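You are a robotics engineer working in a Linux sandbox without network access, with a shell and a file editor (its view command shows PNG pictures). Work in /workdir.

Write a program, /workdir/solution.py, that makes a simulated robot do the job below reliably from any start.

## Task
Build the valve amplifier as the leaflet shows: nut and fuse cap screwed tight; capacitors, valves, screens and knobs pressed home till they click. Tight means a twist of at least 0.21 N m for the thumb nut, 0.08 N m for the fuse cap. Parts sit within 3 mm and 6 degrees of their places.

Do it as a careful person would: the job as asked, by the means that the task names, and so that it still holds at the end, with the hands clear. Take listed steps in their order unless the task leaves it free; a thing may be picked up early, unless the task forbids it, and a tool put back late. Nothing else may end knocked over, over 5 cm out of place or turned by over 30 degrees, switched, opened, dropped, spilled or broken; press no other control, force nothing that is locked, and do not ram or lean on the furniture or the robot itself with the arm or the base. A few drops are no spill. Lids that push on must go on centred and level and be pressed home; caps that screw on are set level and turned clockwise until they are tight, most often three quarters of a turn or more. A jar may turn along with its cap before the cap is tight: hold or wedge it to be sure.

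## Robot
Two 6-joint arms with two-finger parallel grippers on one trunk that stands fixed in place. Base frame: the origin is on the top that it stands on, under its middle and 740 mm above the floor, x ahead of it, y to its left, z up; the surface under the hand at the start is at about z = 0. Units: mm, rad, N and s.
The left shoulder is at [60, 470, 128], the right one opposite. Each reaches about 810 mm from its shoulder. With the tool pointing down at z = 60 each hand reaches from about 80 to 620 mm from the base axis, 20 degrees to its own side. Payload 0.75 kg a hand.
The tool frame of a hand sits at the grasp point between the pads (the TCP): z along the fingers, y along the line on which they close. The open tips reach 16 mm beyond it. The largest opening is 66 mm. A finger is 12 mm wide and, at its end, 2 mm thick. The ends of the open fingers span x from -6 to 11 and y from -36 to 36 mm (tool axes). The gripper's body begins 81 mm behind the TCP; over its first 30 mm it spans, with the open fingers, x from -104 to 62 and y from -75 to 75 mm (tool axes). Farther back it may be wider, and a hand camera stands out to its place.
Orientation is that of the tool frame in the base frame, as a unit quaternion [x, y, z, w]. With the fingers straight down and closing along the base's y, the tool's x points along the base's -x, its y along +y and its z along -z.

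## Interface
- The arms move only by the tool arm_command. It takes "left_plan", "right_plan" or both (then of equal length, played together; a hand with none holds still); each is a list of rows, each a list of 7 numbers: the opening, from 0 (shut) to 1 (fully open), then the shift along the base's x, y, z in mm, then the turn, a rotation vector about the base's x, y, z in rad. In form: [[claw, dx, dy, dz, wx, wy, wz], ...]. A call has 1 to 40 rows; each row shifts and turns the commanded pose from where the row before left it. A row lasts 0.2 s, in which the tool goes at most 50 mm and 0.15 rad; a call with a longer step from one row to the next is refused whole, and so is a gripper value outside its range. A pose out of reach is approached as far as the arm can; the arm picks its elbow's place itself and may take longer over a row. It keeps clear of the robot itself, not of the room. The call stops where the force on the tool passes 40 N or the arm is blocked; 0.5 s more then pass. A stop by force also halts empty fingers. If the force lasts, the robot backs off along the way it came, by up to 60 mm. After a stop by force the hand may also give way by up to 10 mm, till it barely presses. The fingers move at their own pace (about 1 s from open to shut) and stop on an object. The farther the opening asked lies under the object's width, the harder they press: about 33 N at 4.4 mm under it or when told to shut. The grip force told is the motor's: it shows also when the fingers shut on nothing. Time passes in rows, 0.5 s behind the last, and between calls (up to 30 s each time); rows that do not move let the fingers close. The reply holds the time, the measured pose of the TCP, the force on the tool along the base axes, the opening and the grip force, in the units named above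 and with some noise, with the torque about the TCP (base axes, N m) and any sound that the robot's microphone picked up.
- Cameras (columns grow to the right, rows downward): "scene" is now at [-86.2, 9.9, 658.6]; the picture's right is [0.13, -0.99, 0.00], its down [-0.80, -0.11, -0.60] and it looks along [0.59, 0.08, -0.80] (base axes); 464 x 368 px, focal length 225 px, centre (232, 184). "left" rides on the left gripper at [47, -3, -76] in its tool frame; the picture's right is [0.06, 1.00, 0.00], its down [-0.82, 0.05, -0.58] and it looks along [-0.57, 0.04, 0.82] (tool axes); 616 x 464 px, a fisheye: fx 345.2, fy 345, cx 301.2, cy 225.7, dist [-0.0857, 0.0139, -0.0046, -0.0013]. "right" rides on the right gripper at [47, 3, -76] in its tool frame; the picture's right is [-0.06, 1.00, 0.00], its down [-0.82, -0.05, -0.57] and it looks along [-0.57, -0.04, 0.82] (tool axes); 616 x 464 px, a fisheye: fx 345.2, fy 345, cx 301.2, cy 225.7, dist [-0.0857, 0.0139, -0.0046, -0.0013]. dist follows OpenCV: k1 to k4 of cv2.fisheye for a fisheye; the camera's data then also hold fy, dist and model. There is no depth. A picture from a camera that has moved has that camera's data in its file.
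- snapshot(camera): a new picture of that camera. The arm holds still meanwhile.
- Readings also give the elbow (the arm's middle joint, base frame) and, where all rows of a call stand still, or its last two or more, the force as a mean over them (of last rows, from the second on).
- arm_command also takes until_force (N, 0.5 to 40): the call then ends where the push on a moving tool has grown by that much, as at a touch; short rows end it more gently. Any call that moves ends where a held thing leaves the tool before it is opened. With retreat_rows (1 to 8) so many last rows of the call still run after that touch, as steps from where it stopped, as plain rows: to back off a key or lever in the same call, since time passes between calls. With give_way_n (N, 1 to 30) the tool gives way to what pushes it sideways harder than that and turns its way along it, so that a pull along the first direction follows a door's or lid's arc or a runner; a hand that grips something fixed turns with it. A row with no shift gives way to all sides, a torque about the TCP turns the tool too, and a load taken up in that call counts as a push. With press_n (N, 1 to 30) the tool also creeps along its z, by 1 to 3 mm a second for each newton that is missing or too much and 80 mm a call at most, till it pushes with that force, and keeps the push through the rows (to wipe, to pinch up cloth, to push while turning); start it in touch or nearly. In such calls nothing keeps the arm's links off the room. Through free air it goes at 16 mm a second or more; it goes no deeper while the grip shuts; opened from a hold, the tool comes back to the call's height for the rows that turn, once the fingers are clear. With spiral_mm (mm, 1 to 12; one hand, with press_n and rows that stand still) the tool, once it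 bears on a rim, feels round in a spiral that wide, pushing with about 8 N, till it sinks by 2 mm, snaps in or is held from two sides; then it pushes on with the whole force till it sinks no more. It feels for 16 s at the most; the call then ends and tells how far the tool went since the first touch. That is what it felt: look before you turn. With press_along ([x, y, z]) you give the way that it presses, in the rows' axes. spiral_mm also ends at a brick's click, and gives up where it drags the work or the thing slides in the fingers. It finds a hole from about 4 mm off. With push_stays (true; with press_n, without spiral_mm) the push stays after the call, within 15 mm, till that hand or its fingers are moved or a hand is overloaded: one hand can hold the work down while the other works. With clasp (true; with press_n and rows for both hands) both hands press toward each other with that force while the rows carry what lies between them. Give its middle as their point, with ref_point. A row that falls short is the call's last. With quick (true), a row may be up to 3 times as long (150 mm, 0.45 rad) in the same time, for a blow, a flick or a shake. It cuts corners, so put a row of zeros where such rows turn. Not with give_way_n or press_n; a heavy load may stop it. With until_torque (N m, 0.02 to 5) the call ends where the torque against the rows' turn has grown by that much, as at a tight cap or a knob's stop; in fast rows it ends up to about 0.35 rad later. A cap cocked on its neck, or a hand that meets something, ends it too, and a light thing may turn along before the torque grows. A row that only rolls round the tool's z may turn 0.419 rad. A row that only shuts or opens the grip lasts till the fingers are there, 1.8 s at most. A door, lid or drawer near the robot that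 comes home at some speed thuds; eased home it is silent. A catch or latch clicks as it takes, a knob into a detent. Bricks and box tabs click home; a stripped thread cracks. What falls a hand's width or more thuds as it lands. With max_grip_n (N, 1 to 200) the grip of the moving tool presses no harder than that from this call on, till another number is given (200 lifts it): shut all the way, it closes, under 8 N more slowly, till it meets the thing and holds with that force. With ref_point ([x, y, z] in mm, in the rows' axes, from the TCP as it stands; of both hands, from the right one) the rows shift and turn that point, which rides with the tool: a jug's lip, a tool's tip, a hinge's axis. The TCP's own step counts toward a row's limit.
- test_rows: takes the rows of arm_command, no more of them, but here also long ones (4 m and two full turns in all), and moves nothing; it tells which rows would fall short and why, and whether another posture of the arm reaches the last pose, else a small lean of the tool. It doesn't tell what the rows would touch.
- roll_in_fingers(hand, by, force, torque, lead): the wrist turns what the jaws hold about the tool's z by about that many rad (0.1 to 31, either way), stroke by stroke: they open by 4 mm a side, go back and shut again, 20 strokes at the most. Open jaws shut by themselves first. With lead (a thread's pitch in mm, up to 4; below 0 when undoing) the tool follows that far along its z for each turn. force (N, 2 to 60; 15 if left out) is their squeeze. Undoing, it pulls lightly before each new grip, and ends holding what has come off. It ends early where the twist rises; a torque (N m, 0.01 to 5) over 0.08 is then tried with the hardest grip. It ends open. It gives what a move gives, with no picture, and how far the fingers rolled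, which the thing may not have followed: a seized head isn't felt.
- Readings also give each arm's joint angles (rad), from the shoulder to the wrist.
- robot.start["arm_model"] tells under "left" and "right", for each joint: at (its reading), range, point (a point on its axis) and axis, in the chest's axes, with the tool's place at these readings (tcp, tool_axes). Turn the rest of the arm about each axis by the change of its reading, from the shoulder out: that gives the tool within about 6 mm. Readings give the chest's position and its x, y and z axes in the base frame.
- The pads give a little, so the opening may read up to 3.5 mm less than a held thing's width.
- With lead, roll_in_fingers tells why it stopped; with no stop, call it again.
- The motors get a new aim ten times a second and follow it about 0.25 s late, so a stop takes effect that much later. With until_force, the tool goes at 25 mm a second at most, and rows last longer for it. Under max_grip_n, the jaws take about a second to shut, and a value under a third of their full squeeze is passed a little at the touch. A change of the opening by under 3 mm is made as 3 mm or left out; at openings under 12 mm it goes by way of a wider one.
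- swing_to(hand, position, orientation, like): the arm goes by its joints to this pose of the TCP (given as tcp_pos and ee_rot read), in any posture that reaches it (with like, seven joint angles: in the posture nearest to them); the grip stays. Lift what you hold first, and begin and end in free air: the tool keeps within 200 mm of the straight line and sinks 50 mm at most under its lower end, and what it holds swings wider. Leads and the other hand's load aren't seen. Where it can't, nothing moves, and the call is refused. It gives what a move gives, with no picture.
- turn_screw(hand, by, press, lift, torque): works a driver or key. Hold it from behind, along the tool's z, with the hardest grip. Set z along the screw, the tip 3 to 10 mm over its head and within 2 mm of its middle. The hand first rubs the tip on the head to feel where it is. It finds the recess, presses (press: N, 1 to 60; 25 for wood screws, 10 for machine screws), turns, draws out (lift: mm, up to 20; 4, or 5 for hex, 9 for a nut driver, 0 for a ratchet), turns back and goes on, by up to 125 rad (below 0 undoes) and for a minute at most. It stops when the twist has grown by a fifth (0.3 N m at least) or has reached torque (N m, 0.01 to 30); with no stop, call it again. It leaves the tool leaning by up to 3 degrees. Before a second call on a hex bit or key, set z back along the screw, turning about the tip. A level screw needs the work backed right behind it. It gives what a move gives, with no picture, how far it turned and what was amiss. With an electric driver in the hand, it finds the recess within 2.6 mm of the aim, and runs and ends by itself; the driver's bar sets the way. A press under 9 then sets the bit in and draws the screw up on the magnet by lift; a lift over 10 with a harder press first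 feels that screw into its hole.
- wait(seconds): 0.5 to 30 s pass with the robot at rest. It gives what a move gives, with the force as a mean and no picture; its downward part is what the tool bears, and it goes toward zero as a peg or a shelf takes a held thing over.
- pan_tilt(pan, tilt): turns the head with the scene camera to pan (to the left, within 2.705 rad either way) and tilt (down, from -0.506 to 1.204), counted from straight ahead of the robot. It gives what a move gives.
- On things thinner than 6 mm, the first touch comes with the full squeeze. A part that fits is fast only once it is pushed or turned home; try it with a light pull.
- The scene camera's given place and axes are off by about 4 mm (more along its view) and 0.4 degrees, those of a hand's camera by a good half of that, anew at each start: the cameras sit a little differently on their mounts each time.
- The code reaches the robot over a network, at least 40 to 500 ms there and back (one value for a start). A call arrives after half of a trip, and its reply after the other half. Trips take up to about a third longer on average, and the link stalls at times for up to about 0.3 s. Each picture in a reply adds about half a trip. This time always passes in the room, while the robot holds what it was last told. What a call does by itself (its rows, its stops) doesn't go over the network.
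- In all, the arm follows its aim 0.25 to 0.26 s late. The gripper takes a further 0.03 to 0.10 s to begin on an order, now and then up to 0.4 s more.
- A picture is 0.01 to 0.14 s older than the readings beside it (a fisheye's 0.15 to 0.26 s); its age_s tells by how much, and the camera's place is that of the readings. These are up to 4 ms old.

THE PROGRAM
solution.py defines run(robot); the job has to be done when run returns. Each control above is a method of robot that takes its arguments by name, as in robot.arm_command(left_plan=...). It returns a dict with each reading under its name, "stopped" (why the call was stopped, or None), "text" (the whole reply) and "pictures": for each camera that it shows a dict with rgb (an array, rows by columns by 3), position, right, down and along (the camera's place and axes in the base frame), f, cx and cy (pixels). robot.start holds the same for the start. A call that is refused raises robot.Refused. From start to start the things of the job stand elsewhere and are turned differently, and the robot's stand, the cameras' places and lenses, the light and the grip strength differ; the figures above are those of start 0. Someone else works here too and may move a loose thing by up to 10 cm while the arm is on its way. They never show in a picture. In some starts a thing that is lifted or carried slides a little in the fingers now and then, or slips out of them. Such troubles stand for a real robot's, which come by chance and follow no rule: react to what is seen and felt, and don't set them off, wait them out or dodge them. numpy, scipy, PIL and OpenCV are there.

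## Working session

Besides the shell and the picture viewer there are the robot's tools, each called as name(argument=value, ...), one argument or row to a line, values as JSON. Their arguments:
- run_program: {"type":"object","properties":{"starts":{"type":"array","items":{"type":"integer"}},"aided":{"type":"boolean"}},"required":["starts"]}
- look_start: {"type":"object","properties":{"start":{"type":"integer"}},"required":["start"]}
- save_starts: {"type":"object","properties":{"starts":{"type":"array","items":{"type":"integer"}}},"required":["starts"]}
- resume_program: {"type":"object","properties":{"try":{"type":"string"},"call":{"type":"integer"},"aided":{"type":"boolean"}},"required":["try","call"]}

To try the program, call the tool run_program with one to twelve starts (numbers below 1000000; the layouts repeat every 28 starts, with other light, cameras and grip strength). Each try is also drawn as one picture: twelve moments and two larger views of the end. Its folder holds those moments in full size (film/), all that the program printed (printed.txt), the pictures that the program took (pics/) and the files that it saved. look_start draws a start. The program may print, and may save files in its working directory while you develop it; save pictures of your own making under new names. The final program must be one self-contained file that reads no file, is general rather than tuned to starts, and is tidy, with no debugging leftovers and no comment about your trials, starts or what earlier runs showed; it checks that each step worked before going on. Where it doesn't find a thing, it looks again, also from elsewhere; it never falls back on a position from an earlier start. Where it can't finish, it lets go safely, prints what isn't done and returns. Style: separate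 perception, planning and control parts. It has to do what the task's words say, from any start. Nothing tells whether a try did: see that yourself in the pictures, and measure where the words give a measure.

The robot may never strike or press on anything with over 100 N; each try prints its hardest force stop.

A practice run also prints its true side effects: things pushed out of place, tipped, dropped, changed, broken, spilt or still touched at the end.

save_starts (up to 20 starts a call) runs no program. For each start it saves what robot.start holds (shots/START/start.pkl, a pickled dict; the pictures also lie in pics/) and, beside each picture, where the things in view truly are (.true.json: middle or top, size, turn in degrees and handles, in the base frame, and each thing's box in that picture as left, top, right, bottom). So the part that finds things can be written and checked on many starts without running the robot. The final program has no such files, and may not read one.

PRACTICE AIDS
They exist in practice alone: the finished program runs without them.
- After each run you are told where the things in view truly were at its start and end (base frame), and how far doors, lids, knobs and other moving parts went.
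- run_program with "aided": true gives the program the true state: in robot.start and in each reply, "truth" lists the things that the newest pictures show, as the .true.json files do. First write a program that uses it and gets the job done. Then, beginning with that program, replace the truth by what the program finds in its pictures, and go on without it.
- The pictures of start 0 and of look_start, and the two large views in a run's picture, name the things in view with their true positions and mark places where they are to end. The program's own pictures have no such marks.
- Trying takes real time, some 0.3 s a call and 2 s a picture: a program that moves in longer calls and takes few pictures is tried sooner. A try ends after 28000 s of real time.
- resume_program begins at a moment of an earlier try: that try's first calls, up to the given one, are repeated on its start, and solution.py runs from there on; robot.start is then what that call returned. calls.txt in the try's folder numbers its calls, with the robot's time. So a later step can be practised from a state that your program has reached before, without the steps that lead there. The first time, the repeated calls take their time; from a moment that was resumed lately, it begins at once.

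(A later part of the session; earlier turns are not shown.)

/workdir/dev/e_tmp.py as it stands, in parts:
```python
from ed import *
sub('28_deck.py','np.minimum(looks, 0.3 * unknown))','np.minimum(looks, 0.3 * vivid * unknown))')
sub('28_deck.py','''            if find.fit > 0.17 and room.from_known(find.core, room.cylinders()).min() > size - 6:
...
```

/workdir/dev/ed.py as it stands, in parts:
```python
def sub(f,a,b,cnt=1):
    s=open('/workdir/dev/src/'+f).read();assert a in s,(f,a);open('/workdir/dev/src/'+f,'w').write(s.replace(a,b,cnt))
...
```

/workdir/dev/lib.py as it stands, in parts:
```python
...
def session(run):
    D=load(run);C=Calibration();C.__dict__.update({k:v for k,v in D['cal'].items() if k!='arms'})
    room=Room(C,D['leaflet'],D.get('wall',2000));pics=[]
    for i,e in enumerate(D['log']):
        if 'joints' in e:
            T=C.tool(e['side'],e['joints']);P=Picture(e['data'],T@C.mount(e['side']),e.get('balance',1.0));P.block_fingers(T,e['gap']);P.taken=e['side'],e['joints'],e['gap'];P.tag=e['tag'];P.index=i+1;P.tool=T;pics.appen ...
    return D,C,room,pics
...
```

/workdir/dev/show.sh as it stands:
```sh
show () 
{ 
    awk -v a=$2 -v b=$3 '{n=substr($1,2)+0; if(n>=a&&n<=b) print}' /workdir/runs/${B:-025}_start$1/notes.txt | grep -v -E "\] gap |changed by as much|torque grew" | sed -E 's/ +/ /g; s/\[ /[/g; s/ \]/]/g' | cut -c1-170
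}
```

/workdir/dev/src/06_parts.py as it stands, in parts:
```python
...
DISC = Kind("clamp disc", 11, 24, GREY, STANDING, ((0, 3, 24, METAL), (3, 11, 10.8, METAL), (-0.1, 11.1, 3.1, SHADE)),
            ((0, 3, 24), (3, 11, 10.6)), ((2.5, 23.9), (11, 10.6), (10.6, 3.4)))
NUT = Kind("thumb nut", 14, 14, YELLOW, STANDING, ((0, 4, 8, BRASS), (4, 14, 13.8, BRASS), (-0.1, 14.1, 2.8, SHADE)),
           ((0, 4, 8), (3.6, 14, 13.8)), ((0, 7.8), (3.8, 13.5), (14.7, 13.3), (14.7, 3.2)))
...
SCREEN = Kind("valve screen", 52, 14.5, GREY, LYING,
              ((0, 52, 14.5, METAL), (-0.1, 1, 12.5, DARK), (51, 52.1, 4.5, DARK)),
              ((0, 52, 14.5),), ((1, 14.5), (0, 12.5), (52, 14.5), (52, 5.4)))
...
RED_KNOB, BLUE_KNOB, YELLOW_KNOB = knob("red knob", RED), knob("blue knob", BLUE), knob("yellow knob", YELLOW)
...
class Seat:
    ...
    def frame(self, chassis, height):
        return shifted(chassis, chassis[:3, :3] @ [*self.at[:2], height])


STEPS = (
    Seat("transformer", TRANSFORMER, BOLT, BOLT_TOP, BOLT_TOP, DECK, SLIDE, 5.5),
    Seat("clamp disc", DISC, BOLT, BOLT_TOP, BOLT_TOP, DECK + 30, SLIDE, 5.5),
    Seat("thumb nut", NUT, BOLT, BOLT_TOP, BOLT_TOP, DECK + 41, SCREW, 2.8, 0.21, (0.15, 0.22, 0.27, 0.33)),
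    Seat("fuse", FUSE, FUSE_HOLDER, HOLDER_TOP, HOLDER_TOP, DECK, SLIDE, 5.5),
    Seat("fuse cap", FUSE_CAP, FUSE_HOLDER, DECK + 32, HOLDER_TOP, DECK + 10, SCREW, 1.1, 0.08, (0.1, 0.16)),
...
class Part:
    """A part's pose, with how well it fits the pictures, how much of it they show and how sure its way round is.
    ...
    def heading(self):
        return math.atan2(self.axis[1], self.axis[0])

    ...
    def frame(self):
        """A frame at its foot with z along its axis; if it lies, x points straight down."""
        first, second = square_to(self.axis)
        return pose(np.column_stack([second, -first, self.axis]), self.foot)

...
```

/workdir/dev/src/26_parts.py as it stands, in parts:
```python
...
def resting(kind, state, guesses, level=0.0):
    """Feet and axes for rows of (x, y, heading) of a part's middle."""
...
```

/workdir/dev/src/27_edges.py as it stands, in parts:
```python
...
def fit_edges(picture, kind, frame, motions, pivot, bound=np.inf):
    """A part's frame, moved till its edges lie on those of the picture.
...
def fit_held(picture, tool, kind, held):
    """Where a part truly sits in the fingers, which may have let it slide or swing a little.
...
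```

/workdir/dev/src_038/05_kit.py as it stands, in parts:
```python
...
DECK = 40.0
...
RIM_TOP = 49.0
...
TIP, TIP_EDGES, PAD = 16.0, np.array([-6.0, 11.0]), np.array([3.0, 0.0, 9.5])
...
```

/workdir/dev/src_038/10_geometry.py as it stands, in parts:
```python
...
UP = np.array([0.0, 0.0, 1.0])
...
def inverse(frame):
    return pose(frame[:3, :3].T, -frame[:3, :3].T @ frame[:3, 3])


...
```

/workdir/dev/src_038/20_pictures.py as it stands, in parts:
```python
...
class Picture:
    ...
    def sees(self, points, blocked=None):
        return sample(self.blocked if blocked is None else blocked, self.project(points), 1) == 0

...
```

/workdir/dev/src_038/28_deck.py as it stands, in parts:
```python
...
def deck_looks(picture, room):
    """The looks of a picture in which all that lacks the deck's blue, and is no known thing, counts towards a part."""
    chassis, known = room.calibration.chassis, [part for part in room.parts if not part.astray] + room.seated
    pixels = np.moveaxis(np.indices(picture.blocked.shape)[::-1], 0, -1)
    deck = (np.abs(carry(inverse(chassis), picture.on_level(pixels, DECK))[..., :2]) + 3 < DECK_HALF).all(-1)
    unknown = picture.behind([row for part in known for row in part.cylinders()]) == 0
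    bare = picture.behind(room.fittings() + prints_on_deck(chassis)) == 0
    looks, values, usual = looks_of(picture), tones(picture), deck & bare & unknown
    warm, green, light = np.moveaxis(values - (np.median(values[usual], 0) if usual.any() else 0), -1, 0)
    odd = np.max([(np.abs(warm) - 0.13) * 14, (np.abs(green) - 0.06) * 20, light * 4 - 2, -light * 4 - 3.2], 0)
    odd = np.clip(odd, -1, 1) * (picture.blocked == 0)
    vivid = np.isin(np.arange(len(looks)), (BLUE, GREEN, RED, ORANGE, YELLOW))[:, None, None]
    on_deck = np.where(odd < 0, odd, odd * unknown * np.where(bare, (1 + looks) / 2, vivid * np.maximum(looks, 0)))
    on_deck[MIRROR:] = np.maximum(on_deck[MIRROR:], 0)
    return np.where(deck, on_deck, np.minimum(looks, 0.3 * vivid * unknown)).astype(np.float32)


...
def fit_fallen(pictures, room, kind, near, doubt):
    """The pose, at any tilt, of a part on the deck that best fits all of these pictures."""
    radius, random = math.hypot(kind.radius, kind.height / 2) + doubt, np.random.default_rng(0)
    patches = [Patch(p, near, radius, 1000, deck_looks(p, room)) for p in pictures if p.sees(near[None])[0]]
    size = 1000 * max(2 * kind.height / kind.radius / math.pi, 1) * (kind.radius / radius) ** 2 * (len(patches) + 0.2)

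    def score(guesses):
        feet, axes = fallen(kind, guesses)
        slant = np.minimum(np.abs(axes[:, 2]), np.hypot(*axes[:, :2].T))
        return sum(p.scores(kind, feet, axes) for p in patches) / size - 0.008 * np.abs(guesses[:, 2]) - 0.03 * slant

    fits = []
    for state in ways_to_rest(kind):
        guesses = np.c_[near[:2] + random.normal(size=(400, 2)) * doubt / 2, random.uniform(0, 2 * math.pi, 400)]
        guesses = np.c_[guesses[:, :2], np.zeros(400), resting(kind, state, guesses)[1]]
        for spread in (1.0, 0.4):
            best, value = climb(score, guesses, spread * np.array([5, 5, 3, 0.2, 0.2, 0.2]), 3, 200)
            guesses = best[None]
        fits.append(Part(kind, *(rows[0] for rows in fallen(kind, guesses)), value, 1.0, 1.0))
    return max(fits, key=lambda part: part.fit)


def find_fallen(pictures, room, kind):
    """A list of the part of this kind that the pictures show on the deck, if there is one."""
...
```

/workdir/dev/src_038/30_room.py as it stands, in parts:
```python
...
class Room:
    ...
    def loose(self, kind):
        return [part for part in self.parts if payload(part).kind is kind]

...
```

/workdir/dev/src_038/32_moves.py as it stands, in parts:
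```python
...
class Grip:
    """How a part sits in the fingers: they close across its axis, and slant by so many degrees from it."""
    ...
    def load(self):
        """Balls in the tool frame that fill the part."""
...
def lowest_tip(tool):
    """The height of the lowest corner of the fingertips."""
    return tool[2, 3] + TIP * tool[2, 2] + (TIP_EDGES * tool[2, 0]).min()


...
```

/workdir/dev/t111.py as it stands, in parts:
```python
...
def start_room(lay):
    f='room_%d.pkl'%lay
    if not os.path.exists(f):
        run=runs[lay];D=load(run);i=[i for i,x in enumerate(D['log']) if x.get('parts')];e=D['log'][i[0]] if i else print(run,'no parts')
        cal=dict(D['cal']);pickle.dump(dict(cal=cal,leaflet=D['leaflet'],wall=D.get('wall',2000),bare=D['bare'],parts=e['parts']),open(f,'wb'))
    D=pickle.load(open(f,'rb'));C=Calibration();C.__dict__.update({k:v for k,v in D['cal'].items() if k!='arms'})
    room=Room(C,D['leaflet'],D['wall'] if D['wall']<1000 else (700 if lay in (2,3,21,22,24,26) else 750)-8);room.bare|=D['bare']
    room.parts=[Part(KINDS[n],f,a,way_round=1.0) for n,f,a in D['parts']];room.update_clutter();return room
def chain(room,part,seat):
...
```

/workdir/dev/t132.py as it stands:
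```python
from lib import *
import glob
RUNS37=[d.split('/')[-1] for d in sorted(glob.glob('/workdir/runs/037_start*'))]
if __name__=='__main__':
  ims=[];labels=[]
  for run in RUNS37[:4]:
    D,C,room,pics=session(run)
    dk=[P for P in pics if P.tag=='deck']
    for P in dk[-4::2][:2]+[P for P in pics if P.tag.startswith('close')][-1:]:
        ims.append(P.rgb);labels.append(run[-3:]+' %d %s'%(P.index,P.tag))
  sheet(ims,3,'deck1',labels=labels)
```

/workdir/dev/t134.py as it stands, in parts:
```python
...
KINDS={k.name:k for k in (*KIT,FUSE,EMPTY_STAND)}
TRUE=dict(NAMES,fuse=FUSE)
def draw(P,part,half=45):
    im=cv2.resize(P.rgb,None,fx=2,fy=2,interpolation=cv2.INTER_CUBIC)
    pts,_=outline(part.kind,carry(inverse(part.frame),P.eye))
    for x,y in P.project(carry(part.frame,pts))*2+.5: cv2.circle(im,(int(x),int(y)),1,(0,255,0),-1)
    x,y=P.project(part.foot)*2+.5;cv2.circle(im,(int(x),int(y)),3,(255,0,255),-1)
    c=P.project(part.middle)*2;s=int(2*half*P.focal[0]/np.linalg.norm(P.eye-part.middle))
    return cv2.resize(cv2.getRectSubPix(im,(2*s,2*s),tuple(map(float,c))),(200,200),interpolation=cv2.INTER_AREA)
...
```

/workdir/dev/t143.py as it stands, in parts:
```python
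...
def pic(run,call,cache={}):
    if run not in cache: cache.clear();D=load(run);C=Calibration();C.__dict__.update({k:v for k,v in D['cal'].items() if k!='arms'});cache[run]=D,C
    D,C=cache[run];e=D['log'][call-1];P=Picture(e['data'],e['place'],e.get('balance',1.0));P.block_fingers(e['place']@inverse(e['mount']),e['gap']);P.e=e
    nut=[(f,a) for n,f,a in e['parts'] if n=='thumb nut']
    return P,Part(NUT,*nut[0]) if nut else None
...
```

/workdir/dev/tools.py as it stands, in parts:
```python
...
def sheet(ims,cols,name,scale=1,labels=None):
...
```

```bash
cd /workdir/dev; cat > t146.py <<'E'
from t143 import *
import dataclasses
OLD=dataclasses.replace(NUT,walls=((0,14,13.8),),rims=((3.8,13.5),(14.7,13.3),(14.7,3.2)))
d1=[];d2=[]
for run in ['036_start%d'%s for s in (392,397,398,403,414,418,419,434)]:
    D=load(run);first=True
    for i,e in enumerate(D['log']):
        if e.get('tag')=='track thumb nut':
            P,_=pic(run,i+1);tool=e['place']@inverse(e['mount'])
            if e['gap']<29:
                held=e['state']['held'];a,b=(fit_held(P,tool,k,held) for k in (OLD,NUT));d1.append(b[:3,3]-a[:3,3])
            else:
                t=[t for t in e['truth'] if t[0]=='thumb nut'];
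                if not t: continue
                f=STEPS[2].frame(e['chassis'],t[0][1][2]-7);a,b=(fit_edges(P,k,f,np.diag([1.2,1.2,0.5,0,0,0])[:3],f[:3,3]) for k in (OLD,NUT));d2.append(b[:3,3]-a[:3,3])
for d in (d1,d2): print(len(d),np.mean(d,0),np.std(d,0),np.abs(d).max(0))
E
OMP_NUM_THREADS=1 python3 t146.py &
cat > t147.py <<'E'
from t111 import *
rng=np.random.default_rng(1)
for lay in [0,3,5,9,12,17,22,26]:
    for ax in (-UP,heading(rng.uniform(0,6))):
        room=start_room(lay);old=room.loose(NUT)[0];room.parts.remove(old);room.filled=list(STEPS[:2])
        part=Part(NUT,old.middle*[1,1,0]+UP*(7 if ax[2] else 14)-7*ax,ax);room.parts.append(part)
        t=time.time();print(lay,part.state,chain(room,part,STEPS[2]),'%.0fs'%(time.time()-t),flush=True)
for s in (116,-116,128,-128,142,-142,105):
    g=Grip(NUT,s);T=Part(NUT,np.array([0,0,14.]),-UP).frame@g.tool;print(s,lowest_tip(T),T[:3,3],T[:3,2])
print(PAD,TIP,TIP_EDGES)
E
OMP_NUM_THREADS=1 python3 t147.py; wait
```

```text
0 upside down (np.float64(52.25003184869232), 'r-142 r-48 l0') 4s
0 lying (np.float64(21.799502274409406), 'r-48 l0') 2s
3 upside down (np.float64(69.45911495647934), 'r-142 r-48 l0') 4s
3 lying (np.float64(25.172767744264934), 'r-48 l0') 1s
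5 upside down (np.float64(50.65470647156396), 'r-142 r-48 l0') 3s
5 lying (np.float64(35.148281219136976), 'r-90 r-48 l0') 3s
9 upside down (np.float64(56.84090534012191), 'r-142 l43 l0') 3s
20 [-0.    0.01  0.02] [0.07 0.02 0.14] [0.15 0.08 0.35]
60 [-0.   -0.01  0.01] [0.03 0.03 0.05] [0.13 0.09 0.12]
9 lying (np.float64(25.34040151641337), 'r36 l0') 1s
12 upside down (np.float64(49.985557065167), 'r-142 r-48 l0') 3s
12 lying (np.float64(18.769504681147225), 'r-48 l0') 1s
17 upside down (np.float64(52.45829053047336), 'r-142 r-48 l0') 3s
17 lying (np.float64(21.980310667344668), 'r-48 l0') 1s
22 upside down (np.float64(54.792384130592986), 'r-142 r-48 l0') 4s
22 lying (np.float64(23.279078188704354), 'r-48 l0') 1s
26 upside down (np.float64(56.84731932778792), 'r-142 r-48 l0') 4s
26 lying (np.float64(45.01584537418443), 'r43(e-0.01) l0') 1s
116 -5.73614696341984 [ 8.54  0.   11.16] [-0.9   0.   -0.44]
-116 -1.2421767319240056 [-8.54  0.   11.16] [ 0.9   0.   -0.44]
128 -5.66991787929072 [ 7.49  0.   12.85] [-0.79  0.   -0.62]
-128 -1.7298641112571111 [-7.88  0.   12.85] [ 0.79  0.   -0.62]
142 -4.894346127025935 [ 5.85  0.   14.49] [-0.62  0.   -0.79]
-142 -1.816038750397643 [-7.02  0.   14.49] [ 0.62  0.   -0.79]
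105 -5.307507882346137 [9.18 0.   9.46] [-0.97  0.   -0.26]
[3.  0.  9.5] 16.0 [-6. 11.]
```

```bash
cd /workdir/dev; cat > t148.py <<'E'
from t134 import *
def upto(run,a,b):
    D,C,room,pics=session(run);e=D['log'][b-1]
    while 'parts' not in e: b-=1;e=D['log'][b-1]
    room.parts=[Part(KINDS[n],f,x) for n,f,x in e['parts']];room.filled=[s for s in STEPS if s.name in e['filled']];C.chassis_places=C.chassis_places
    ps=[]
    for P in pics:
        if a<P.index<=b and not P.tag.startswith('trouble'): P.place=D['log'][P.index-1]['place'];ps.append(P)
    return room,ps,[t for P in ps for t in D['log'][P.index-1].get('truth',[])]
CASES=[('038_start419',143,150,DISC),('038_start419',177,182,DISC),('038_start392',205,213,SCREEN),('038_start434',167,174,NUT),('038_start434',256,260,NUT),('038_start403',118,126,DISC),('038_start414',330,338,RED_KNOB)]
if __name__=='__main__':
  ims=[];lab=[]
  for run,a,b,kind in CASES:
    room,ps,tr=upto(run,a,b);room.parts=[p for p in room.parts if not(p.kind is kind and (p.astray or kind is not SCREEN))]
    t={(tuple(t[1]),t[2]) for t in tr if TRUE.get(t[0]) is kind and t[1][2]>35};deck_looks.cache_clear()
    f=find_fallen(ps,room,kind);print(run,a,len(ps),kind.name,t,[(p.middle,p.axis,'%.2f'%p.fit) for p in f],flush=True)
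    if t:
        c=np.array(list(t)[0][0]);near=sorted([P for P in ps if P.sees(c[None])[0]],key=lambda P:np.linalg.norm(P.eye-c))[:3]
        for P in near:
            part=f[0] if f else Part(kind,c-UP*kind.height/2,UP);ims.append(draw(P,part,55));lab.append('%s %d'%(run[-3:],P.index))
  sheet(ims,6,'s',labels=lab)
E
OMP_NUM_THREADS=1 python3 t148.py;  . ./show.sh; B=038 show 403 118 170 | grep -v settled
```

```text
038_start419 143 2 clamp disc {((346.0, 196.0, 46.0), 0)} [(array([345.2 , 196.84,  46.56]), array([-0.02,  0.02,  1.  ]), '0.71')]
038_start419 177 2 clamp disc {((346.0, 196.0, 46.0), 0)} [(array([353.02, 174.89,  49.74]), array([-0.02,  0.19, -0.98]), '0.32')]
038_start392 205 2 valve screen {((373.0, 0.0, 59.0), 80)} [(array([368.83,  -8.29,  59.47]), array([-0.56, -0.8 , -0.2 ]), '0.38')]
038_start434 167 2 thumb nut {((342.0, -43.0, 56.0), 0)} []
038_start434 256 2 thumb nut {((342.0, -43.0, 56.0), 0)} []
038_start403 118 2 clamp disc {((390.0, 82.0, 53.0), 19)} [(array([387.08,  80.45,  52.46]), array([ 0.25, -0.16, -0.96]), '0.38')]
038_start414 330 2 red knob set() [(array([362.19, -10.19,  53.01]), array([ 0.32, -0.06, -0.95]), '0.72')]
[118 266s] TROUBLE exercise: slipped
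[125 274s] search clamp disc 150 [(([505.3, -100.4, 24.]), 'lying', np.float64(0.16))]
[128 287s] look clamp disc lying fit 0.13 view 1.00 way 0.11 1.35 moved [5.2 -3.3 0.] turn 19.54
[130 290s] look clamp disc lying fit 0.27 view 1.00 way 0.11 1.66 moved [6.2 1.5 0.] turn 25.21
[130 290s] plan right -116 18.40 16.00 [511.5 -98.9 24.] [0.9 0.4 0.] -> (([140., -20., 24.]), 'lying')
[134 301s] at False [0.4 1. 0.3] [0. -0.4 2.6]
[135 303s] TROUBLE the clamp disc is not in the fingers
[140 311s] look clamp disc lying fit 0.30 view 1.00 way 1.66 3.96 moved [0.6 -4.7 0.] turn 21.42
[140 311s] plan right -105 17.62 16.00 [512.1 -103.6 24.] [1. 0. 0.] -> (([540., -340., 24.]), 'lying')
[144 321s] at False [-0.5 -1. 0.] [1.8 3.3 2.2]
[145 323s] TROUBLE the clamp disc is not in the fingers
[150 335s] look clamp disc lying fit 0.16 view 1.00 way 3.96 0.71 moved [7.9 1.6 0.] turn 179.70
[152 338s] look clamp disc lying fit 0.10 view 1.00 way 3.96 0.52 moved [8.5 -2.2 0.] turn 178.12
[156 343s] search clamp disc 150 [(([393.5, 71.1, 50.8]), 'upside down', np.float64(0.19))]
[156 343s] TROUBLE the clamp disc is not where it was
[159 366s] look clamp disc upside down fit 0.45 view 1.00 way 1.00 1.00 moved [-4.4 7.6 -3.7] turn 9.41
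[161 372s] look clamp disc standing fit 0.46 view 1.00 way 1.00 1.00 moved [-1.1 0.8 6.] turn 164.11
[161 372s] plan left 20 15.93 16.00 [388. 79.5 53.] [-0.3 0.2 0.9] -> (([340. , 300. , 5.5]), 'standing')
[165 384s] at False [-0. 0. -0.9] [0.9 -0.5 2.8]
[166 386s] taken [-2. -0.2 21.8] [19.7 0. -53.8]
```

View /workdir/v/s.png

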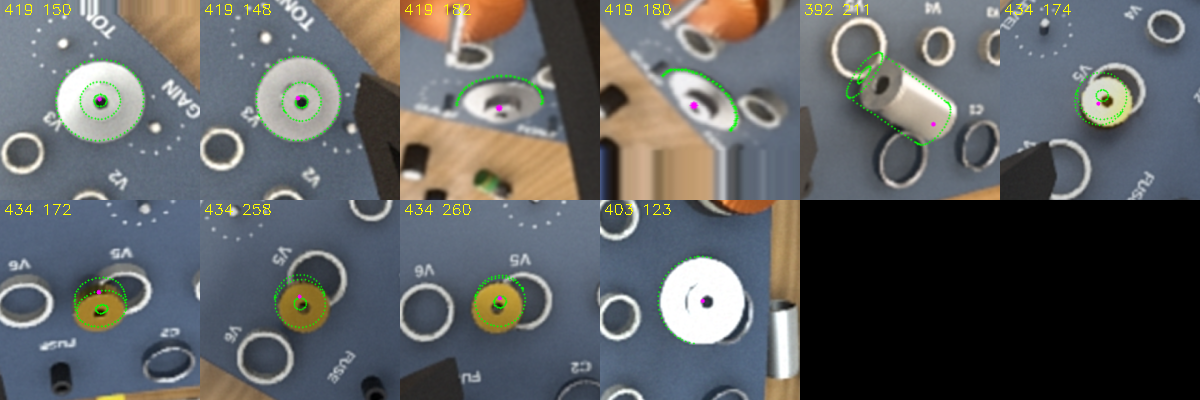

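```bash
cd /workdir/dev; cat > e202.py <<'E'
from ed import *
sub('28_deck.py','''        guesses = np.c_[guesses[:, :2], np.zeros(400), resting(kind, state, guesses)[1]]''','''        guesses = np.c_[guesses[:, :2], random.choice([0, 0, RIM_TOP - DECK], 400), resting(kind, state, guesses)[1]]''')
sub('28_deck.py','''    vivid = np.isin(np.arange(len(looks)), (BLUE, GREEN, RED, ORANGE, YELLOW))[:, None, None]
    on_deck = np.where(odd < 0, odd, odd * unknown * np.where(bare, (1 + looks) / 2, vivid * np.maximum(looks, 0)))
    on_deck[MIRROR:] = np.maximum(on_deck[MIRROR:], 0)
    return np.where(deck, on_deck, np.minimum(looks, 0.3 * vivid * unknown)).astype(np.float32)''','''    vivid = np.maximum(looks, 0) * np.isin(np.arange(len(looks)), (BLUE, GREEN, RED, ORANGE, YELLOW))[:, None, None]
    vivid[BRASS] = vivid[YELLOW]
    on_deck = np.where(odd < 0, odd, odd * unknown * np.where(bare, (1 + looks) / 2, vivid))
    on_deck[MIRROR:] = np.maximum(on_deck[MIRROR:], 0)
    return np.where(deck, on_deck, np.minimum(looks, np.minimum(vivid, 0.3) * unknown)).astype(np.float32)''')
E
python3 e202.py; grep -n "RIM_TOP" src/05_kit.py; (OMP_NUM_THREADS=1 python3 t134.py 0 > o134_0.txt; OMP_NUM_THREADS=1 python3 t134.py 1 > o134_1.txt) & OMP_NUM_THREADS=1 python3 t148.py; cat > t149.py <<'E'
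from t148 import *
for a,b in ((241,246),(246,251),(251,256),(295,300),(304,308)):
    room,ps,tr=upto('038_start434',a,b);room.parts=[p for p in room.parts if p.kind is not NUT];deck_looks.cache_clear()
    p=fit_fallen(ps,room,NUT,np.array([347,-46,55.]),12);print(a,len(ps),p.middle,p.axis,'%.2f'%p.fit)
E
OMP_NUM_THREADS=1 python3 t149.py; wait; cat o134_*.txt
```

```text
9:RIM_TOP = 49.0
038_start419 143 2 clamp disc {((346.0, 196.0, 46.0), 0)} [(array([345.2 , 196.84,  46.56]), array([-0.02,  0.02,  1.  ]), '0.71')]
038_start419 177 2 clamp disc {((346.0, 196.0, 46.0), 0)} [(array([355.21, 175.93,  49.31]), array([ 0.05,  0.16, -0.99]), '0.32')]
038_start392 205 2 valve screen {((373.0, 0.0, 59.0), 80)} [(array([368.87,  -8.56,  59.73]), array([-0.55, -0.81, -0.21]), '0.38')]
038_start434 167 2 thumb nut {((342.0, -43.0, 56.0), 0)} [(array([351.01, -44.22,  54.21]), array([-0.96,  0.29,  0.03]), '0.37')]
038_start434 256 2 thumb nut {((342.0, -43.0, 56.0), 0)} []
038_start403 118 2 clamp disc {((390.0, 82.0, 53.0), 19)} [(array([387.05,  80.49,  52.27]), array([ 0.26, -0.14, -0.96]), '0.38')]
038_start414 330 2 red knob set() [(array([362.01, -11.57,  52.94]), array([ 0.22, -0.15, -0.96]), '0.73')]
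241 2 [349.64 -45.05  52.24] [-0.4   0.12  0.91] 0.53
246 2 [345.27 -43.78  55.67] [-0.15 -0.26  0.95] 0.74
251 2 [345.94 -42.49  53.48] [ 0.03 -0.48  0.87] 0.44
295 2 [345.56 -42.83  52.33] [ 0.13 -0.4   0.91] 0.45
304 2 [347.08 -44.73  53.68] [-0.46  0.07  0.88] 0.66
392 ring transformer fit 0.75 err [-1.5  -0.5   0.03] tilt 10 11 level 40.0 7s
      search [('0.84', array([-0.65, -0.78,  0.74]), '7 deg')] 14s
392 clamp disc fit 0.44 err [-2.3  -1.04  0.01] tilt 19 20 level 40.1 2s
      search [('0.39', array([0.72, 0.17, 1.06]), '4 deg')] 13s
392 yellow knob fit 0.90 err - tilt 6 None level 40.1 2s
      search [('1.03', array([ 0.79, -0.43, -0.19]), '5 deg')] 13s
392 red valve fit 0.48 err [-1.47 -1.06  0.83] tilt 88 90 level 40.0 3s
      search [('0.33', array([ 0.68,  0.59, -0.25]), '0 deg')] 15s
392 green valve fit 0.44 err [-1.47 -0.6   0.38] tilt 91 88 level 39.9 2s
      search [('0.49', array([0.16, 0.18, 0.09]), '1 deg')] 19s
392 valve screen fit 0.70 err [-0.58 -1.49  1.07] tilt 93 90 level 40.0 2s
      search [('0.58', array([ 1.1 ,  1.67, -0.14]), '1 deg')] 15s
398 thumb nut fit 0.77 err [-7.21  0.6   0.05] tilt 1 0 level 39.9 3s
      search [('0.79', array([ 2.02, -1.48,  1.88]), '9 deg')] 4s
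398 red valve fit 0.44 err [-5.51 -0.27  0.66] tilt 89 90 level 40.1 2s
      search [('0.50', array([-0.79,  0.72, -0.16]), '0 deg')] 14s
398 fuse fit 0.23 err [-6.27  0.5  -0.37] tilt 2 0 level 39.5 1s
      search [('0.30', array([-121.93,    3.3 ,   -3.39]), '122 deg')] 9s
398 blue knob fit 1.00 err - tilt 3 None level 41.6 2s
      search [('0.70', array([ -96.7 , -167.4 ,    2.78]), '117 deg')] 10s
414 thumb nut fit 0.75 err [2.59 0.03 0.47] tilt 2 0 level 40.0 2s
      search [('0.82', array([-0.51, -0.19,  0.57]), '3 deg')] 4s
414 fuse cap fit 0.48 err - tilt 1 None level 39.7 1s
      search [('0.53', array([108.94, -68.26,  -0.56]), '100 deg')] 11s
414 green valve fit 0.43 err [ 3.01 -0.74  2.69] tilt 105 106 level 40.2 2s
      search [('0.39', array([79.75, 97.05, -3.39]), '67 deg')] 14s
414 capacitor fit 0.87 err [ 2.57 -0.67  1.51] tilt 97 92 level 39.9 2s
      search [('0.97', array([-0.68,  1.  , -0.7 ]), '3 deg')] 11s
414 red valve fit 0.50 err [ 1.31 -0.96  1.73] tilt 93 90 level 40.1 2s
      search [('0.52', array([ 0.55,  1.  , -0.56]), '3 deg')] 13s
421 thumb nut fit 0.77 err [-1.73 -1.34  0.23] tilt 1 0 level 40.1 1s
      search [('0.75', array([0.16, 0.99, 0.03]), '1 deg')] 9s
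421 blue knob fit 0.98 err - tilt 2 None level 40.1 2s
      search [('0.92', array([-1.07,  1.08,  0.17]), '4 deg')] 11s
421 black valve fit 0.58 err [-1.93 -1.07 -0.2 ] tilt 90 90 level 40.1 2s
      search [('0.52', array([-0.37, -0.91, -0.02]), '2 deg')] 12s
421 valve screen fit 0.61 err [-0.97 -0.72  0.87] tilt 86 90 level 39.8 2s
      search [('0.47', array([-0.39,  0.2 , -1.3 ]), '5 deg')] 13s
421 yellow knob fit 0.71 err - tilt 85 None level 39.1 1s
      search [('0.49', array([-114.5 ,   13.07,   -2.06]), '98 deg')] 12s
396 ring transformer fit 0.84 err [ 2.79 -4.46 -1.38] tilt 10 12 level 40.0 7s
      search [('0.68', array([ 0.09,  0.36, -1.34]), '3 deg')] 9s
396 thumb nut fit 0.79 err [ 4.49 -4.14 -1.36] tilt 2 15 level 40.0 2s
      search [('0.50', array([-0.44,  1.18,  0.65]), '3 deg')] 9s
396 black valve fit 0.49 err [ 1.42 -4.04 -0.47] tilt 90 90 level 40.0 2s
      search [('0.34', array([0.87, 1.17, 0.77]), '2 deg')] 13s
396 capacitor fit 0.94 err [ 2.91 -4.38  1.32] tilt 93 90 level 40.1 1s
      search [('0.91', array([-0.15,  1.05, -0.76]), '1 deg')] 11s
396 fuse cap fit 0.70 err - tilt 85 None level 39.6 2s
      search [('0.80', array([ 1.14,  0.23, -0.44]), '12 deg')] 9s
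396 red valve fit 0.19 err [ 3.03 -3.47  0.33] tilt 0 0 level 40.2 2s
      search [('0.40', array([-126.09,  -32.25,  -16.87]), '87 deg')] 12s
403 ring transformer fit 0.83 err [-1.31 -0.63 -0.48] tilt 9 169 level 40.1 2s
      search [('0.78', array([ 0.55, -0.37, -1.04]), '9 deg')] 10s
403 clamp disc fit 0.76 err [-1.77 -0.11  0.38] tilt 2 0 level 40.0 2s
      search [('0.27', array([35.6 , 64.44, 17.55]), '119 deg')] 14s
403 thumb nut fit 0.77 err [-1.52 -2.24 -0.53] tilt 6 16 level 40.0 1s
      search [('0.72', array([1.14, 0.32, 0.83]), '6 deg')] 8s
403 yellow knob fit 0.31 err - tilt 94 None level 41.1 1s
      search [('0.95', array([-13.81, 114.14,  -0.86]), '82 deg')] 9s
403 blue knob fit 0.99 err - tilt 10 None level 39.2 2s
      search [('0.25', array([-25.58, 143.21,  -1.64]), '170 deg')] 9s
403 red knob fit 0.98 err - tilt 4 None level 39.7 1s
      search [('0.25', array([-71.2 , 217.09,  -0.8 ]), '176 deg')] 10s
418 thumb nut fit 0.76 err [-1.55 -1.14  0.15] tilt 8 15 level 40.2 1s
      search [('0.77', array([ 0.3 , -0.52, -0.65]), '7 deg')] 4s
418 yellow knob fit 0.68 err - tilt 178 None level 39.6 2s
      search [('0.63', array([43.49, 63.04, -0.89]), '172 deg')] 9s
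418 red knob fit 0.98 err - tilt 7 None level 39.3 2s
      search [('0.84', array([-0.25,  0.93,  0.83]), '8 deg')] 9s
418 fuse fit 0.03 err [-2.18  3.05 -4.27] tilt 77 71 level 40.0 1s
      search [('0.21', array([  0.39, -75.5 ,   0.78]), '53 deg')] 7s
```

```bash
cd /workdir/dev; cat t138.py; (OMP_NUM_THREADS=1 timeout 280 python3 t138.py 0 > o138_0.txt & OMP_NUM_THREADS=1 timeout 280 python3 t138.py 1 > o138_1.txt; wait); cat o138_*.txt
```

```text
from t134 import *
# false alarms on a deck that holds nothing but what is seated
k=int(sys.argv[1]);import random;random.seed(k)
for run in [d.split('/')[-1] for d in sorted(glob.glob('/workdir/runs/026_start*'))][k::2]:
    D,C,room,pics=session(run)
    for P in pics:
        e=D['log'][P.index-1]
        P.place=C.chassis@inverse(e['chassis'])@e['place'] if e['state'].get('step') else C.chassis@inverse(C.chassis_frame(C.chassis_places[0]))@P.place
    spots=carry(C.chassis,DECK_SPOTS.reshape(-1,3));out=[]
    groups=[([P for P in pics[:22] if P.sees(spots).mean()>.3][:3],random.sample([DISC,NUT,FUSE,FUSE_CAP,TRANSFORMER],2))]
    late=[P for P in pics if P.tag.startswith('look') and P.sees(spots).mean()>.12]
    for P in random.sample(late,min(6,len(late))): groups.append(([P],[KINDS[D['log'][P.index-1]['state']['kind']] if 'kind' in D['log'][P.index-1]['state'] else DISC]))
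    for ps,kinds in groups:
        e=D['log'][ps[-1].index-1];room.parts=[Part(KINDS[n],f,a) for n,f,a in e['parts']];room.filled=[s for s in STEPS if s.name in e['filled']]
        for kind in kinds:
            deck_looks.cache_clear();f=find_fallen(ps,room,kind)
            out.append('%s/%d:%s'%(kind.name[-9:],len(ps),['%.2f %s'%(p.fit,carry(inverse(C.chassis),p.middle).round()[:2]) for p in f]))
    print(run[-3:],*out,flush=True)
392 fuse cap/3:[] ansformer/3:[] thumb nut/1:[] een valve/1:[] red valve/1:[] red valve/1:[] ve screen/1:[] ve screen/1:[]
397 fuse/3:[] fuse cap/3:[] een valve/1:[] ack valve/1:[] fuse cap/1:[] red valve/1:[] thumb nut/1:[] capacitor/1:[]
401 thumb nut/3:[] lamp disc/3:[] een valve/1:[] fuse cap/1:[] ack valve/1:[] lamp disc/1:[] ve screen/1:[] ve screen/1:[]
403 fuse/3:[] fuse cap/3:[] red valve/1:[] fuse/1:[] een valve/1:[] ve screen/1:[] een valve/1:[] capacitor/1:[]
407 ansformer/3:[] fuse cap/3:[] red valve/1:[] ack valve/1:[] een valve/1:[] lamp disc/1:[] ansformer/1:[] thumb nut/1:[]
418 fuse cap/3:[] lamp disc/3:[] ve screen/1:[] een valve/1:[] capacitor/1:[] capacitor/1:[] ack valve/1:[] thumb nut/1:[]
396 thumb nut/3:[] lamp disc/3:[] een valve/1:[] fuse cap/1:[] ack valve/1:[] ack valve/1:[] een valve/1:[] ve screen/1:[]
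398 fuse cap/3:[] thumb nut/3:[] fuse/1:[] ve screen/1:[] lamp disc/1:[] een valve/1:[] een valve/1:[] red valve/1:[]
402 fuse cap/3:[] fuse/3:[] een valve/1:[] capacitor/1:[] ve screen/1:[] ansformer/1:[] ve screen/1:[] ve screen/1:[]
404 ansformer/3:[] lamp disc/3:[] ve screen/1:[] een valve/1:[] fuse cap/1:[] capacitor/1:[] ansformer/1:[] capacitor/1:[]
414 thumb nut/3:[] fuse cap/3:[] ve screen/1:[] ve screen/1:[] capacitor/1:[] een valve/1:[] ack valve/1:[] ack valve/1:[]
419 fuse cap/3:[] fuse/3:[] lamp disc/1:[] ack valve/1:[] capacitor/1:[] capacitor/1:[] ve screen/1:[] red valve/1:[]
```

```bash
cd /workdir/dev; cat src/40_hand.py; . ./show.sh; B=038 show 397 143 215 | grep -v settled | head -50;  B=038 show 414 60 127 | grep -v settled | head -40
```

```text
# =====================================================================================================
# Control: one hand
# =====================================================================================================

class Trouble(Exception):
    """Something has not worked out."""


class Hand:
    """Moves one arm in calibrated coordinates and keeps its latest readings."""

    ROW_SHIFT, ROW_TURN, ROW_SWING = 45.0, 0.14, 0.13
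    PLAY, PLAY_PER_LOAD = np.radians([0.12, 0.28, 0.33, 0.13, 0.15, 0.18]), np.radians([0, 0.08, 0, 0, 0, 0])
    STIFFNESS = np.array([43.0, 265.0, 227.0, 78.0, 37.0, 10.4]) * 1000    # N mm per rad
    BEARING = 7.0    # N; more than friction feigns

    def __init__(self, rig, side):
        self.rig, self.side = rig, side
        self.model = rig.calibration
        self.arm = self.model.arms[side]
        self.take_readings(rig.robot.start)
        self.aim, self.strain = self.read_pose, np.zeros(6)
        self.claw, self.load, self.balance = 1.0, NO_BALLS, 1.0

    def take_readings(self, reply):
        side = self.side
        rough = np.array(reply[side + "_joint angles"], float)[[0, 1, 3, 4, 5, 6]]
        self.joints = self.arm.refine(rough, np.array(reply[side + "_tcp_pos"], float))
        self.read_pose = self.arm.forward(self.joints)
        self.force = np.array(reply[side + "_ft_force"], float)
        self.gap = float(reply[side + "_finger_gap"])

    @property
    def tool(self):
        """The true pose of the tool."""
        return self.model.tool(self.side, self.joints)

    @property
    def posture(self):
        return self.model.true_joints(self.side, self.joints)

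    @property
    def play(self):
        """How far friction makes each joint lag behind its command; the shoulder lags the more, the more it bears."""
        return self.PLAY + self.PLAY_PER_LOAD * np.abs(self.arm.weight_torques(*self.arm.chain(self.joints)))

    @property
    def parking(self):
        return pose(hand_turn(math.pi), self.arm.shoulder + [220, 0, 130])

    def against_weight(self, joints):
        """The joint command under which the arm's weight lets it hang at these readings."""
        return joints - 850 * self.arm.weight_torques(*self.arm.chain(joints)) / self.STIFFNESS

    def command(self, tool):
        """The commanded pose that truly brings the tool to this pose, friction aside."""
        joints = self.arm.solve(tool)
        if np.isnan(joints).any():
            return tool @ inverse(self.tool) @ self.aim
        return self.arm.forward(self.against_weight(self.model.read_joints(self.side, joints)))

    def find_aim(self):
        """Works out where the command stands from how the arm hangs at rest, unless it bears on something."""
        if self.force[2] < self.BEARING:
            self.aim = self.arm.forward(self.against_weight(self.joints) + self.strain)

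    def rows_through(self, poses, pace=1.0):
        """Rows that start gently and lead from the first of these commanded poses through the others."""
        steps = np.array([step_between(a, b) for a, b in zip(poses, poses[1:])])
        swings = np.nan_to_num(np.abs(np.diff(self.arm.solve(np.array(poses))[:, 1:3], axis=0))).max(1)
        lengths = np.max([np.linalg.norm(steps[:, :3], axis=1) / self.ROW_SHIFT,
                          np.linalg.norm(steps[:, 3:], axis=1) / self.ROW_TURN, swings / self.ROW_SWING], 0) + 1e-9
        ends = np.cumsum(lengths)
        marks = np.cumsum(np.minimum(0.35 * np.arange(1, ends[-1] / pace + 4), pace))
        marks = marks[:np.searchsorted(marks, ends[-1]) + 1]
        rows, here = [], poses[0]
        for mark in marks * ends[-1] / marks[-1]:
            i = min(np.searchsorted(ends, mark), len(steps) - 1)
            there = nudged(poses[i], steps[i] * (1 - (ends[i] - mark) / lengths[i]))
            rows.append(np.r_[self.claw, step_between(here, there)])
            here = there
        return rows

    def roll_rows(self, angle, step=ROW_TURN):
        """Rows that turn the tool about its own axis, clockwise as seen from behind."""
        count = math.ceil(abs(angle) / step + 1e-9)
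        return [np.r_[self.claw, 0, 0, 0, self.aim[:3, 2] * angle / count]] * count

    def rows_down(self, depth, speed):
        return self.rows_through([self.aim, shifted(self.aim, -UP * depth)], speed / 5 / self.ROW_SHIFT)

    def still(self, count):
        return [np.r_[self.claw, np.zeros(6)]] * count

    def send(self, rows, **options):
        """Plays the rows; tells why they were stopped, if they were."""
        while rows:
            now, rows = rows[:40], rows[40:]
            reply = self.rig.call("arm_command", **{self.side + "_plan": [row.tolist() for row in now]}, **options)
            aims, play = [self.aim], self.play
            for row in now:
                aims.append(nudged(aims[-1], row[1:]))
            for change in np.nan_to_num(np.diff(self.arm.solve(np.array(aims)), axis=0)):
                self.strain = np.clip(self.strain + change, -play, play)
            self.aim = aims[-1]
            if "row's line" in reply["text"]:
                way = unit(step_between(aims[0], aims[-1])[:3])
                self.aim = shifted(self.aim, way * (step_between(self.aim, self.read_pose)[:3] @ way))
                break
            if reply["stopped"] or "out of reach" in reply["text"]:
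                self.aim, self.strain = self.read_pose, np.zeros(6)
                break
        if "left the tool" in reply["text"] and not self.rig.latched:
            raise Trouble("the part has slipped out of the fingers")
        return reply["stopped"]

    def go(self, goal, speed=60.0, rest=2, push=0.0, **options):
        """Goes straight to a goal, first taking up the play of the joints that turn back.

        The joints are soft: with a push, in N straight down, the command leads by just what they give under it.
        """
        wanted, pace = self.command(goal), speed / 5 / self.ROW_SHIFT
        joints = self.arm.solve(wanted)
        if np.isnan(joints + self.arm.solve(self.aim)).any():
            return self.send(self.rows_through([self.aim, wanted], pace) + self.still(rest), **options)
        _, points, axes = self.arm.chain(self.posture)
        give = np.cross(axes, goal[:3, 3] - points) @ (-UP * push) / self.STIFFNESS
        change = joints + give - self.against_weight(self.joints)
        slack = (np.sign(change) * self.play - self.strain) * np.minimum(np.abs(change) / self.play, 1)
        taut = self.arm.forward(self.arm.solve(self.aim) + slack)
        end = self.arm.forward(joints + give + self.strain + slack)
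        rows = self.rows_through([self.aim, taut]) + self.rows_through([taut, end], pace)
        return self.send(rows + self.still(rest), **options)

    def correct(self, goal, speed=60.0, rest=2, **options):
        """Goes to a goal from rest in free air, allowing for how far the arm now hangs off its command."""
        self.find_aim()
        return self.go(goal, speed, rest, **options)

    def relax(self):
        """Takes the command back to where the arm stands, so that it stays there when it lets go of something fixed."""
        self.send(self.rows_through([self.aim, self.arm.forward(self.against_weight(self.joints))]) + self.still(2))
        self.strain = np.zeros(6)

    def settle(self, goal, sideways, upwards):
        """Corrects in free air until the tool is within so many mm of the goal, or comes no nearer."""
        for _ in range(5):
            miss = step_between(self.tool, goal)
            if np.hypot(*miss[:2]) < sideways and abs(miss[2]) < upwards and np.linalg.norm(miss[3:]) < 0.02:
                break
            self.correct(shifted(goal, -UP * miss[2] * (abs(miss[2]) < upwards)))
        note('   settled', _, step_between(self.tool, goal)[:3], np.degrees(step_between(self.tool, goal)[3:]))
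        miss = step_between(self.tool, goal)
        if np.hypot(*miss[:2]) > sideways + 4 or abs(miss[2]) > upwards + 12:
            raise Trouble(f"the {self.side} hand does not get where it is to be")

    def make_up(self, goal, speed):
        """Steps on down by what the arm has fallen short of a goal; tells whether it bears on something."""
        for _ in range(4):
            short = self.tool[2, 3] - goal[2, 3]
            if short < 1.5 or self.force[2] > self.BEARING:
                break
            self.send(self.rows_down(min(short, 4), speed) + self.still(2))
            if self.tool[2, 3] - goal[2, 3] > short - 0.5 and self.force[2] > self.BEARING - 2:
                return True
        return self.force[2] > self.BEARING

    def rise(self, height, speed=90.0):
        """Goes straight up, as far as the arm reaches."""
        heights = [h for h in np.arange(height, 10, -5) if self.arm.ease(shifted(self.tool, UP * h)) > -0.1]
        self.go(shifted(self.tool, UP * max(heights, default=10)), speed, 0)

    def touch_down(self, depth):
        """Lowers the tool slowly, by at most so many mm, till it meets something."""
        self.send(self.rows_down(depth, 15), until_force=self.BEARING)

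    def roll_to(self, spin):
        """The roll that takes the last joint to this angle."""
        return self.arm.sign * (self.posture[5] - spin)

    def twist(self, angle, step, torque):
        """Rolls clockwise by at most this angle; tells whether it has met this torque."""
        return "torque grew" in (self.send(self.roll_rows(angle, step), until_torque=torque) or "")

    def open_to(self, gap):
        self.claw = min(gap / MAX_GAP, 1.0)
        self.send(self.still(2))

    def shut(self):
        self.claw = 0.0
        self.send(self.still(3))

    def travel(self, goal, *then, rest=0):
        """Goes to a posture on a clear path and straight on through further tool poses; if stopped, more warily."""
        balls = hand_balls(max(self.gap, self.claw * MAX_GAP), self.load)
        for margin, pace in ((22, 1.0), (45, 0.6), (70, 0.4)):
            path = transit(self.rig.room, self.arm, self.posture, goal, balls, margin)
            self.find_aim()
            poses = [self.command(tool) for tool in (*map(self.arm.forward, path), *then)]
            stopped = self.send(self.rows_through([self.aim] + poses, pace) + self.still(rest))
            if not stopped and np.linalg.norm(self.aim[:3, 3] - poses[-1][:3, 3]) < 15:
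                return
            note('TRAVEL STOP', margin)
            self.rise(25, 50.0)
        raise Trouble(f"the {self.side} arm finds no free way")

    def come_over(self, tool, height):
        """Travels to a tool pose by way of one above it."""
        heights = [h for h in np.linspace(height, 0, 5) if self.arm.ease(shifted(tool, UP * h)) > -0.1]
        goal = self.arm.solve(shifted(tool, UP * max(heights, default=0)))
        if np.isnan(goal).any():
            raise Trouble(f"the {self.side} arm does not reach that far")
        self.travel(goal, tool, rest=2)

    def park(self):
        if np.linalg.norm(self.tool[:3, 3] - self.parking[:3, 3]) > 40:
            self.travel(self.arm.solve(self.parking))

    def look(self):
        picture = Picture(self.rig.call("snapshot", camera=self.side)["pictures"][self.side], self.balance)
        picture.taken = self.side, self.joints, self.gap
        self.rig.place(picture)
        return picture


class Rig:
    """The robot: its calibration, its hands, its head and its ear."""

    def __init__(self, robot):
        self.robot = robot
        self.calibration = Calibration()
        self.room, self.latched = None, False
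        self.hands = {side: Hand(self, side) for side in SIDES}

    def call(self, control, **arguments):
        try:
            reply = getattr(self.robot, control)(**arguments)
        except self.robot.Refused as refusal:
            raise Trouble(f"the robot refuses: {refusal}") from refusal
        for side, hand in self.hands.items():
            if side + "_tcp_pos" in reply:
                hand.take_readings(reply)
        sounds = str(reply.get("heard"))
        latest = max(("snap", "click", "pop"), key=sounds.rfind)
        if latest in sounds:
            self.latched = latest != "pop"
        return reply

    def use(self, side):
        """That hand, with the other one out of its way."""
        for other, hand in self.hands.items():
            if other != side:
                hand.park()
        return self.hands[side]

    def place(self, picture):
        """Gives a hand camera's picture its pose by the present calibration."""
        side, joints, gap = picture.taken
        tool = self.calibration.tool(side, joints)
        picture.place = tool @ self.calibration.mount(side)
        picture.block_fingers(tool, gap)

    def overview(self):
        data = self.call("snapshot", camera="scene")["pictures"]["scene"]
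        table = np.stack(np.meshgrid(np.arange(100, 420, 8.0), np.arange(-420, 420, 8.0), [0]), -1).reshape(-1, 3)
        return Picture(data, white_balance(Picture(data), table))
[143 353s] EXERCISE drop fuse [69.4 -57.7 81.3]
[145 356s] TROUBLE exercise: slipped
[152 366s] search fuse 150 [(([421.8, -177.3, 3.2]), 'lying', np.float64(0.19))]
[152 366s] TROUBLE no fuse is to be seen where a hand gets at it
[187 445s] search fuse 2000 [(([459.7, -310.6, 16.]), 'standing', np.float64(0.21))]
[190 466s] look fuse standing fit -0.11 view 1.00 way 0.00 0.00 moved [-6.6 10. 0.] turn 0.00
[192 469s] look fuse standing fit 0.27 view 1.00 way 0.00 0.00 moved [-9.4 7.1 0.] turn 0.00
[192 469s] plan right 10 24.40 16.00 [450.2 -303.4 16.] [0. 0. 1.] -> None
[196 484s] at False [-3.7 -1.1 -5.9] [-0.7 -0.7 9.5]
[197 486s] at False [-3.8 -1. -5.9] [-0.2 0.3 8.8]
[198 488s] TROUBLE the fuse is not in the fingers
[203 499s] look fuse standing fit -0.49 view 1.00 way 0.00 0.00 moved [-4.8 10.7 0.] turn 0.00
[205 502s] look fuse standing fit -0.15 view 1.00 way 0.00 0.00 moved [-6.6 3.2 0.] turn 0.00
[209 509s] search fuse 150 [(([400.5, -166. , 3.2]), 'lying', np.float64(0.32))]
[209 509s] TROUBLE the fuse is not where it was
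[209 509s] TROUBLE no fuse is to be seen where a hand gets at it
[60 174s] TROUBLE exercise: slipped
[67 185s] search ring transformer 150 [(([254.4, 85.1, 63.1]), 'standing', np.float64(0.79))]
[69 197s] look ring transformer standing fit 0.73 view 1.00 way 1.00 1.00 moved [2.3 1.3 -4.7] turn 15.59
[71 201s] look ring transformer standing fit 0.81 view 1.00 way 1.00 1.00 moved [-1.2 -1.5 1.6] turn 12.67
[71 201s] plan left 10 16.73 8.00 [255.4 84.9 60.1] [0.2 0.1 1.] -> (([140., 220., 15.]), 'standing')
[75 213s] at False [2.2 0. -0.6] [1.2 -0.5 3.5]
[76 215s] at False [0.5 -0.4 1.7] [-2.8 2.6 1.]
[77 216s] taken [1.2 -0.5 21.6] [9.8 0.1 -56.4]
[82 228s] touch z off -1.43 [0. 0.7 -2.4]
[86 234s] look ring transformer standing fit 0.81 view 1.00 way 1.00 0.00 moved [-0.6 0.2 0.] turn 0.00
[86 234s] plan left 10 3.05 8.00 [138.6 221. 15.] [0. 0. 1.] -> None
[90 243s] at False [0.8 0.1 -0.3] [-0.4 -1.2 3.8]
[91 244s] taken [0.3 0.4 22.9] [9.9 -0.1 -56.4]
[92 247s] stopped in row 4 (left hand): the held thing left the tool; the commanded pose is now the measured one
[92 247s] TROUBLE the part has slipped out of the fingers
[99 256s] search ring transformer 150 [(([136.5, 220.8, 15.]), 'standing', np.float64(0.58))]
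[101 262s] look ring transformer standing fit 0.76 view 1.00 way 0.00 0.00 moved [-0.7 0.6 0.] turn 0.00
[101 262s] plan left -10 3.88 8.00 [135.8 221.4 15.] [0. 0. 1.] -> None
[105 271s] at False [-1.2 0.3 1.2] [-0.8 -0.7 3.9]
[106 273s] taken [5.7 -1.1 21.4] [-9.9 0.3 -56.4]
[110 280s] in hand [-0.5 -0. 0. -0. 0.2 0.]
[110 280s] track 0.88 shift [-1.4 -0.4 0.1]
[114 288s] first [1.5 0.9 -0.9] [-1.6 2.6 6.2]
[115 289s] peck [3. 1.6 -2.3] [-0.8 -0.5] [0.9 -0.6 9.4] 57.40 True
[117 291s] in hand [0.4 -0. 0.6 -0. 0. -0.]
[117 291s] track 0.85 shift [-0.1 -0.6 -0.1]
[119 296s] first [1.3 0.7 2.4] [1.3 -0.9 -0.9]
[122 300s] peck [0.8 0.5 -7.7] [-0.4 -0.3] [0.1 -0.8 0.3] 57.40 False
[123 303s] down [-0.4 -0.3 2.3] [-0.8 1.8 2.2] 57.40
[127 308s] ===== clamp disc
```

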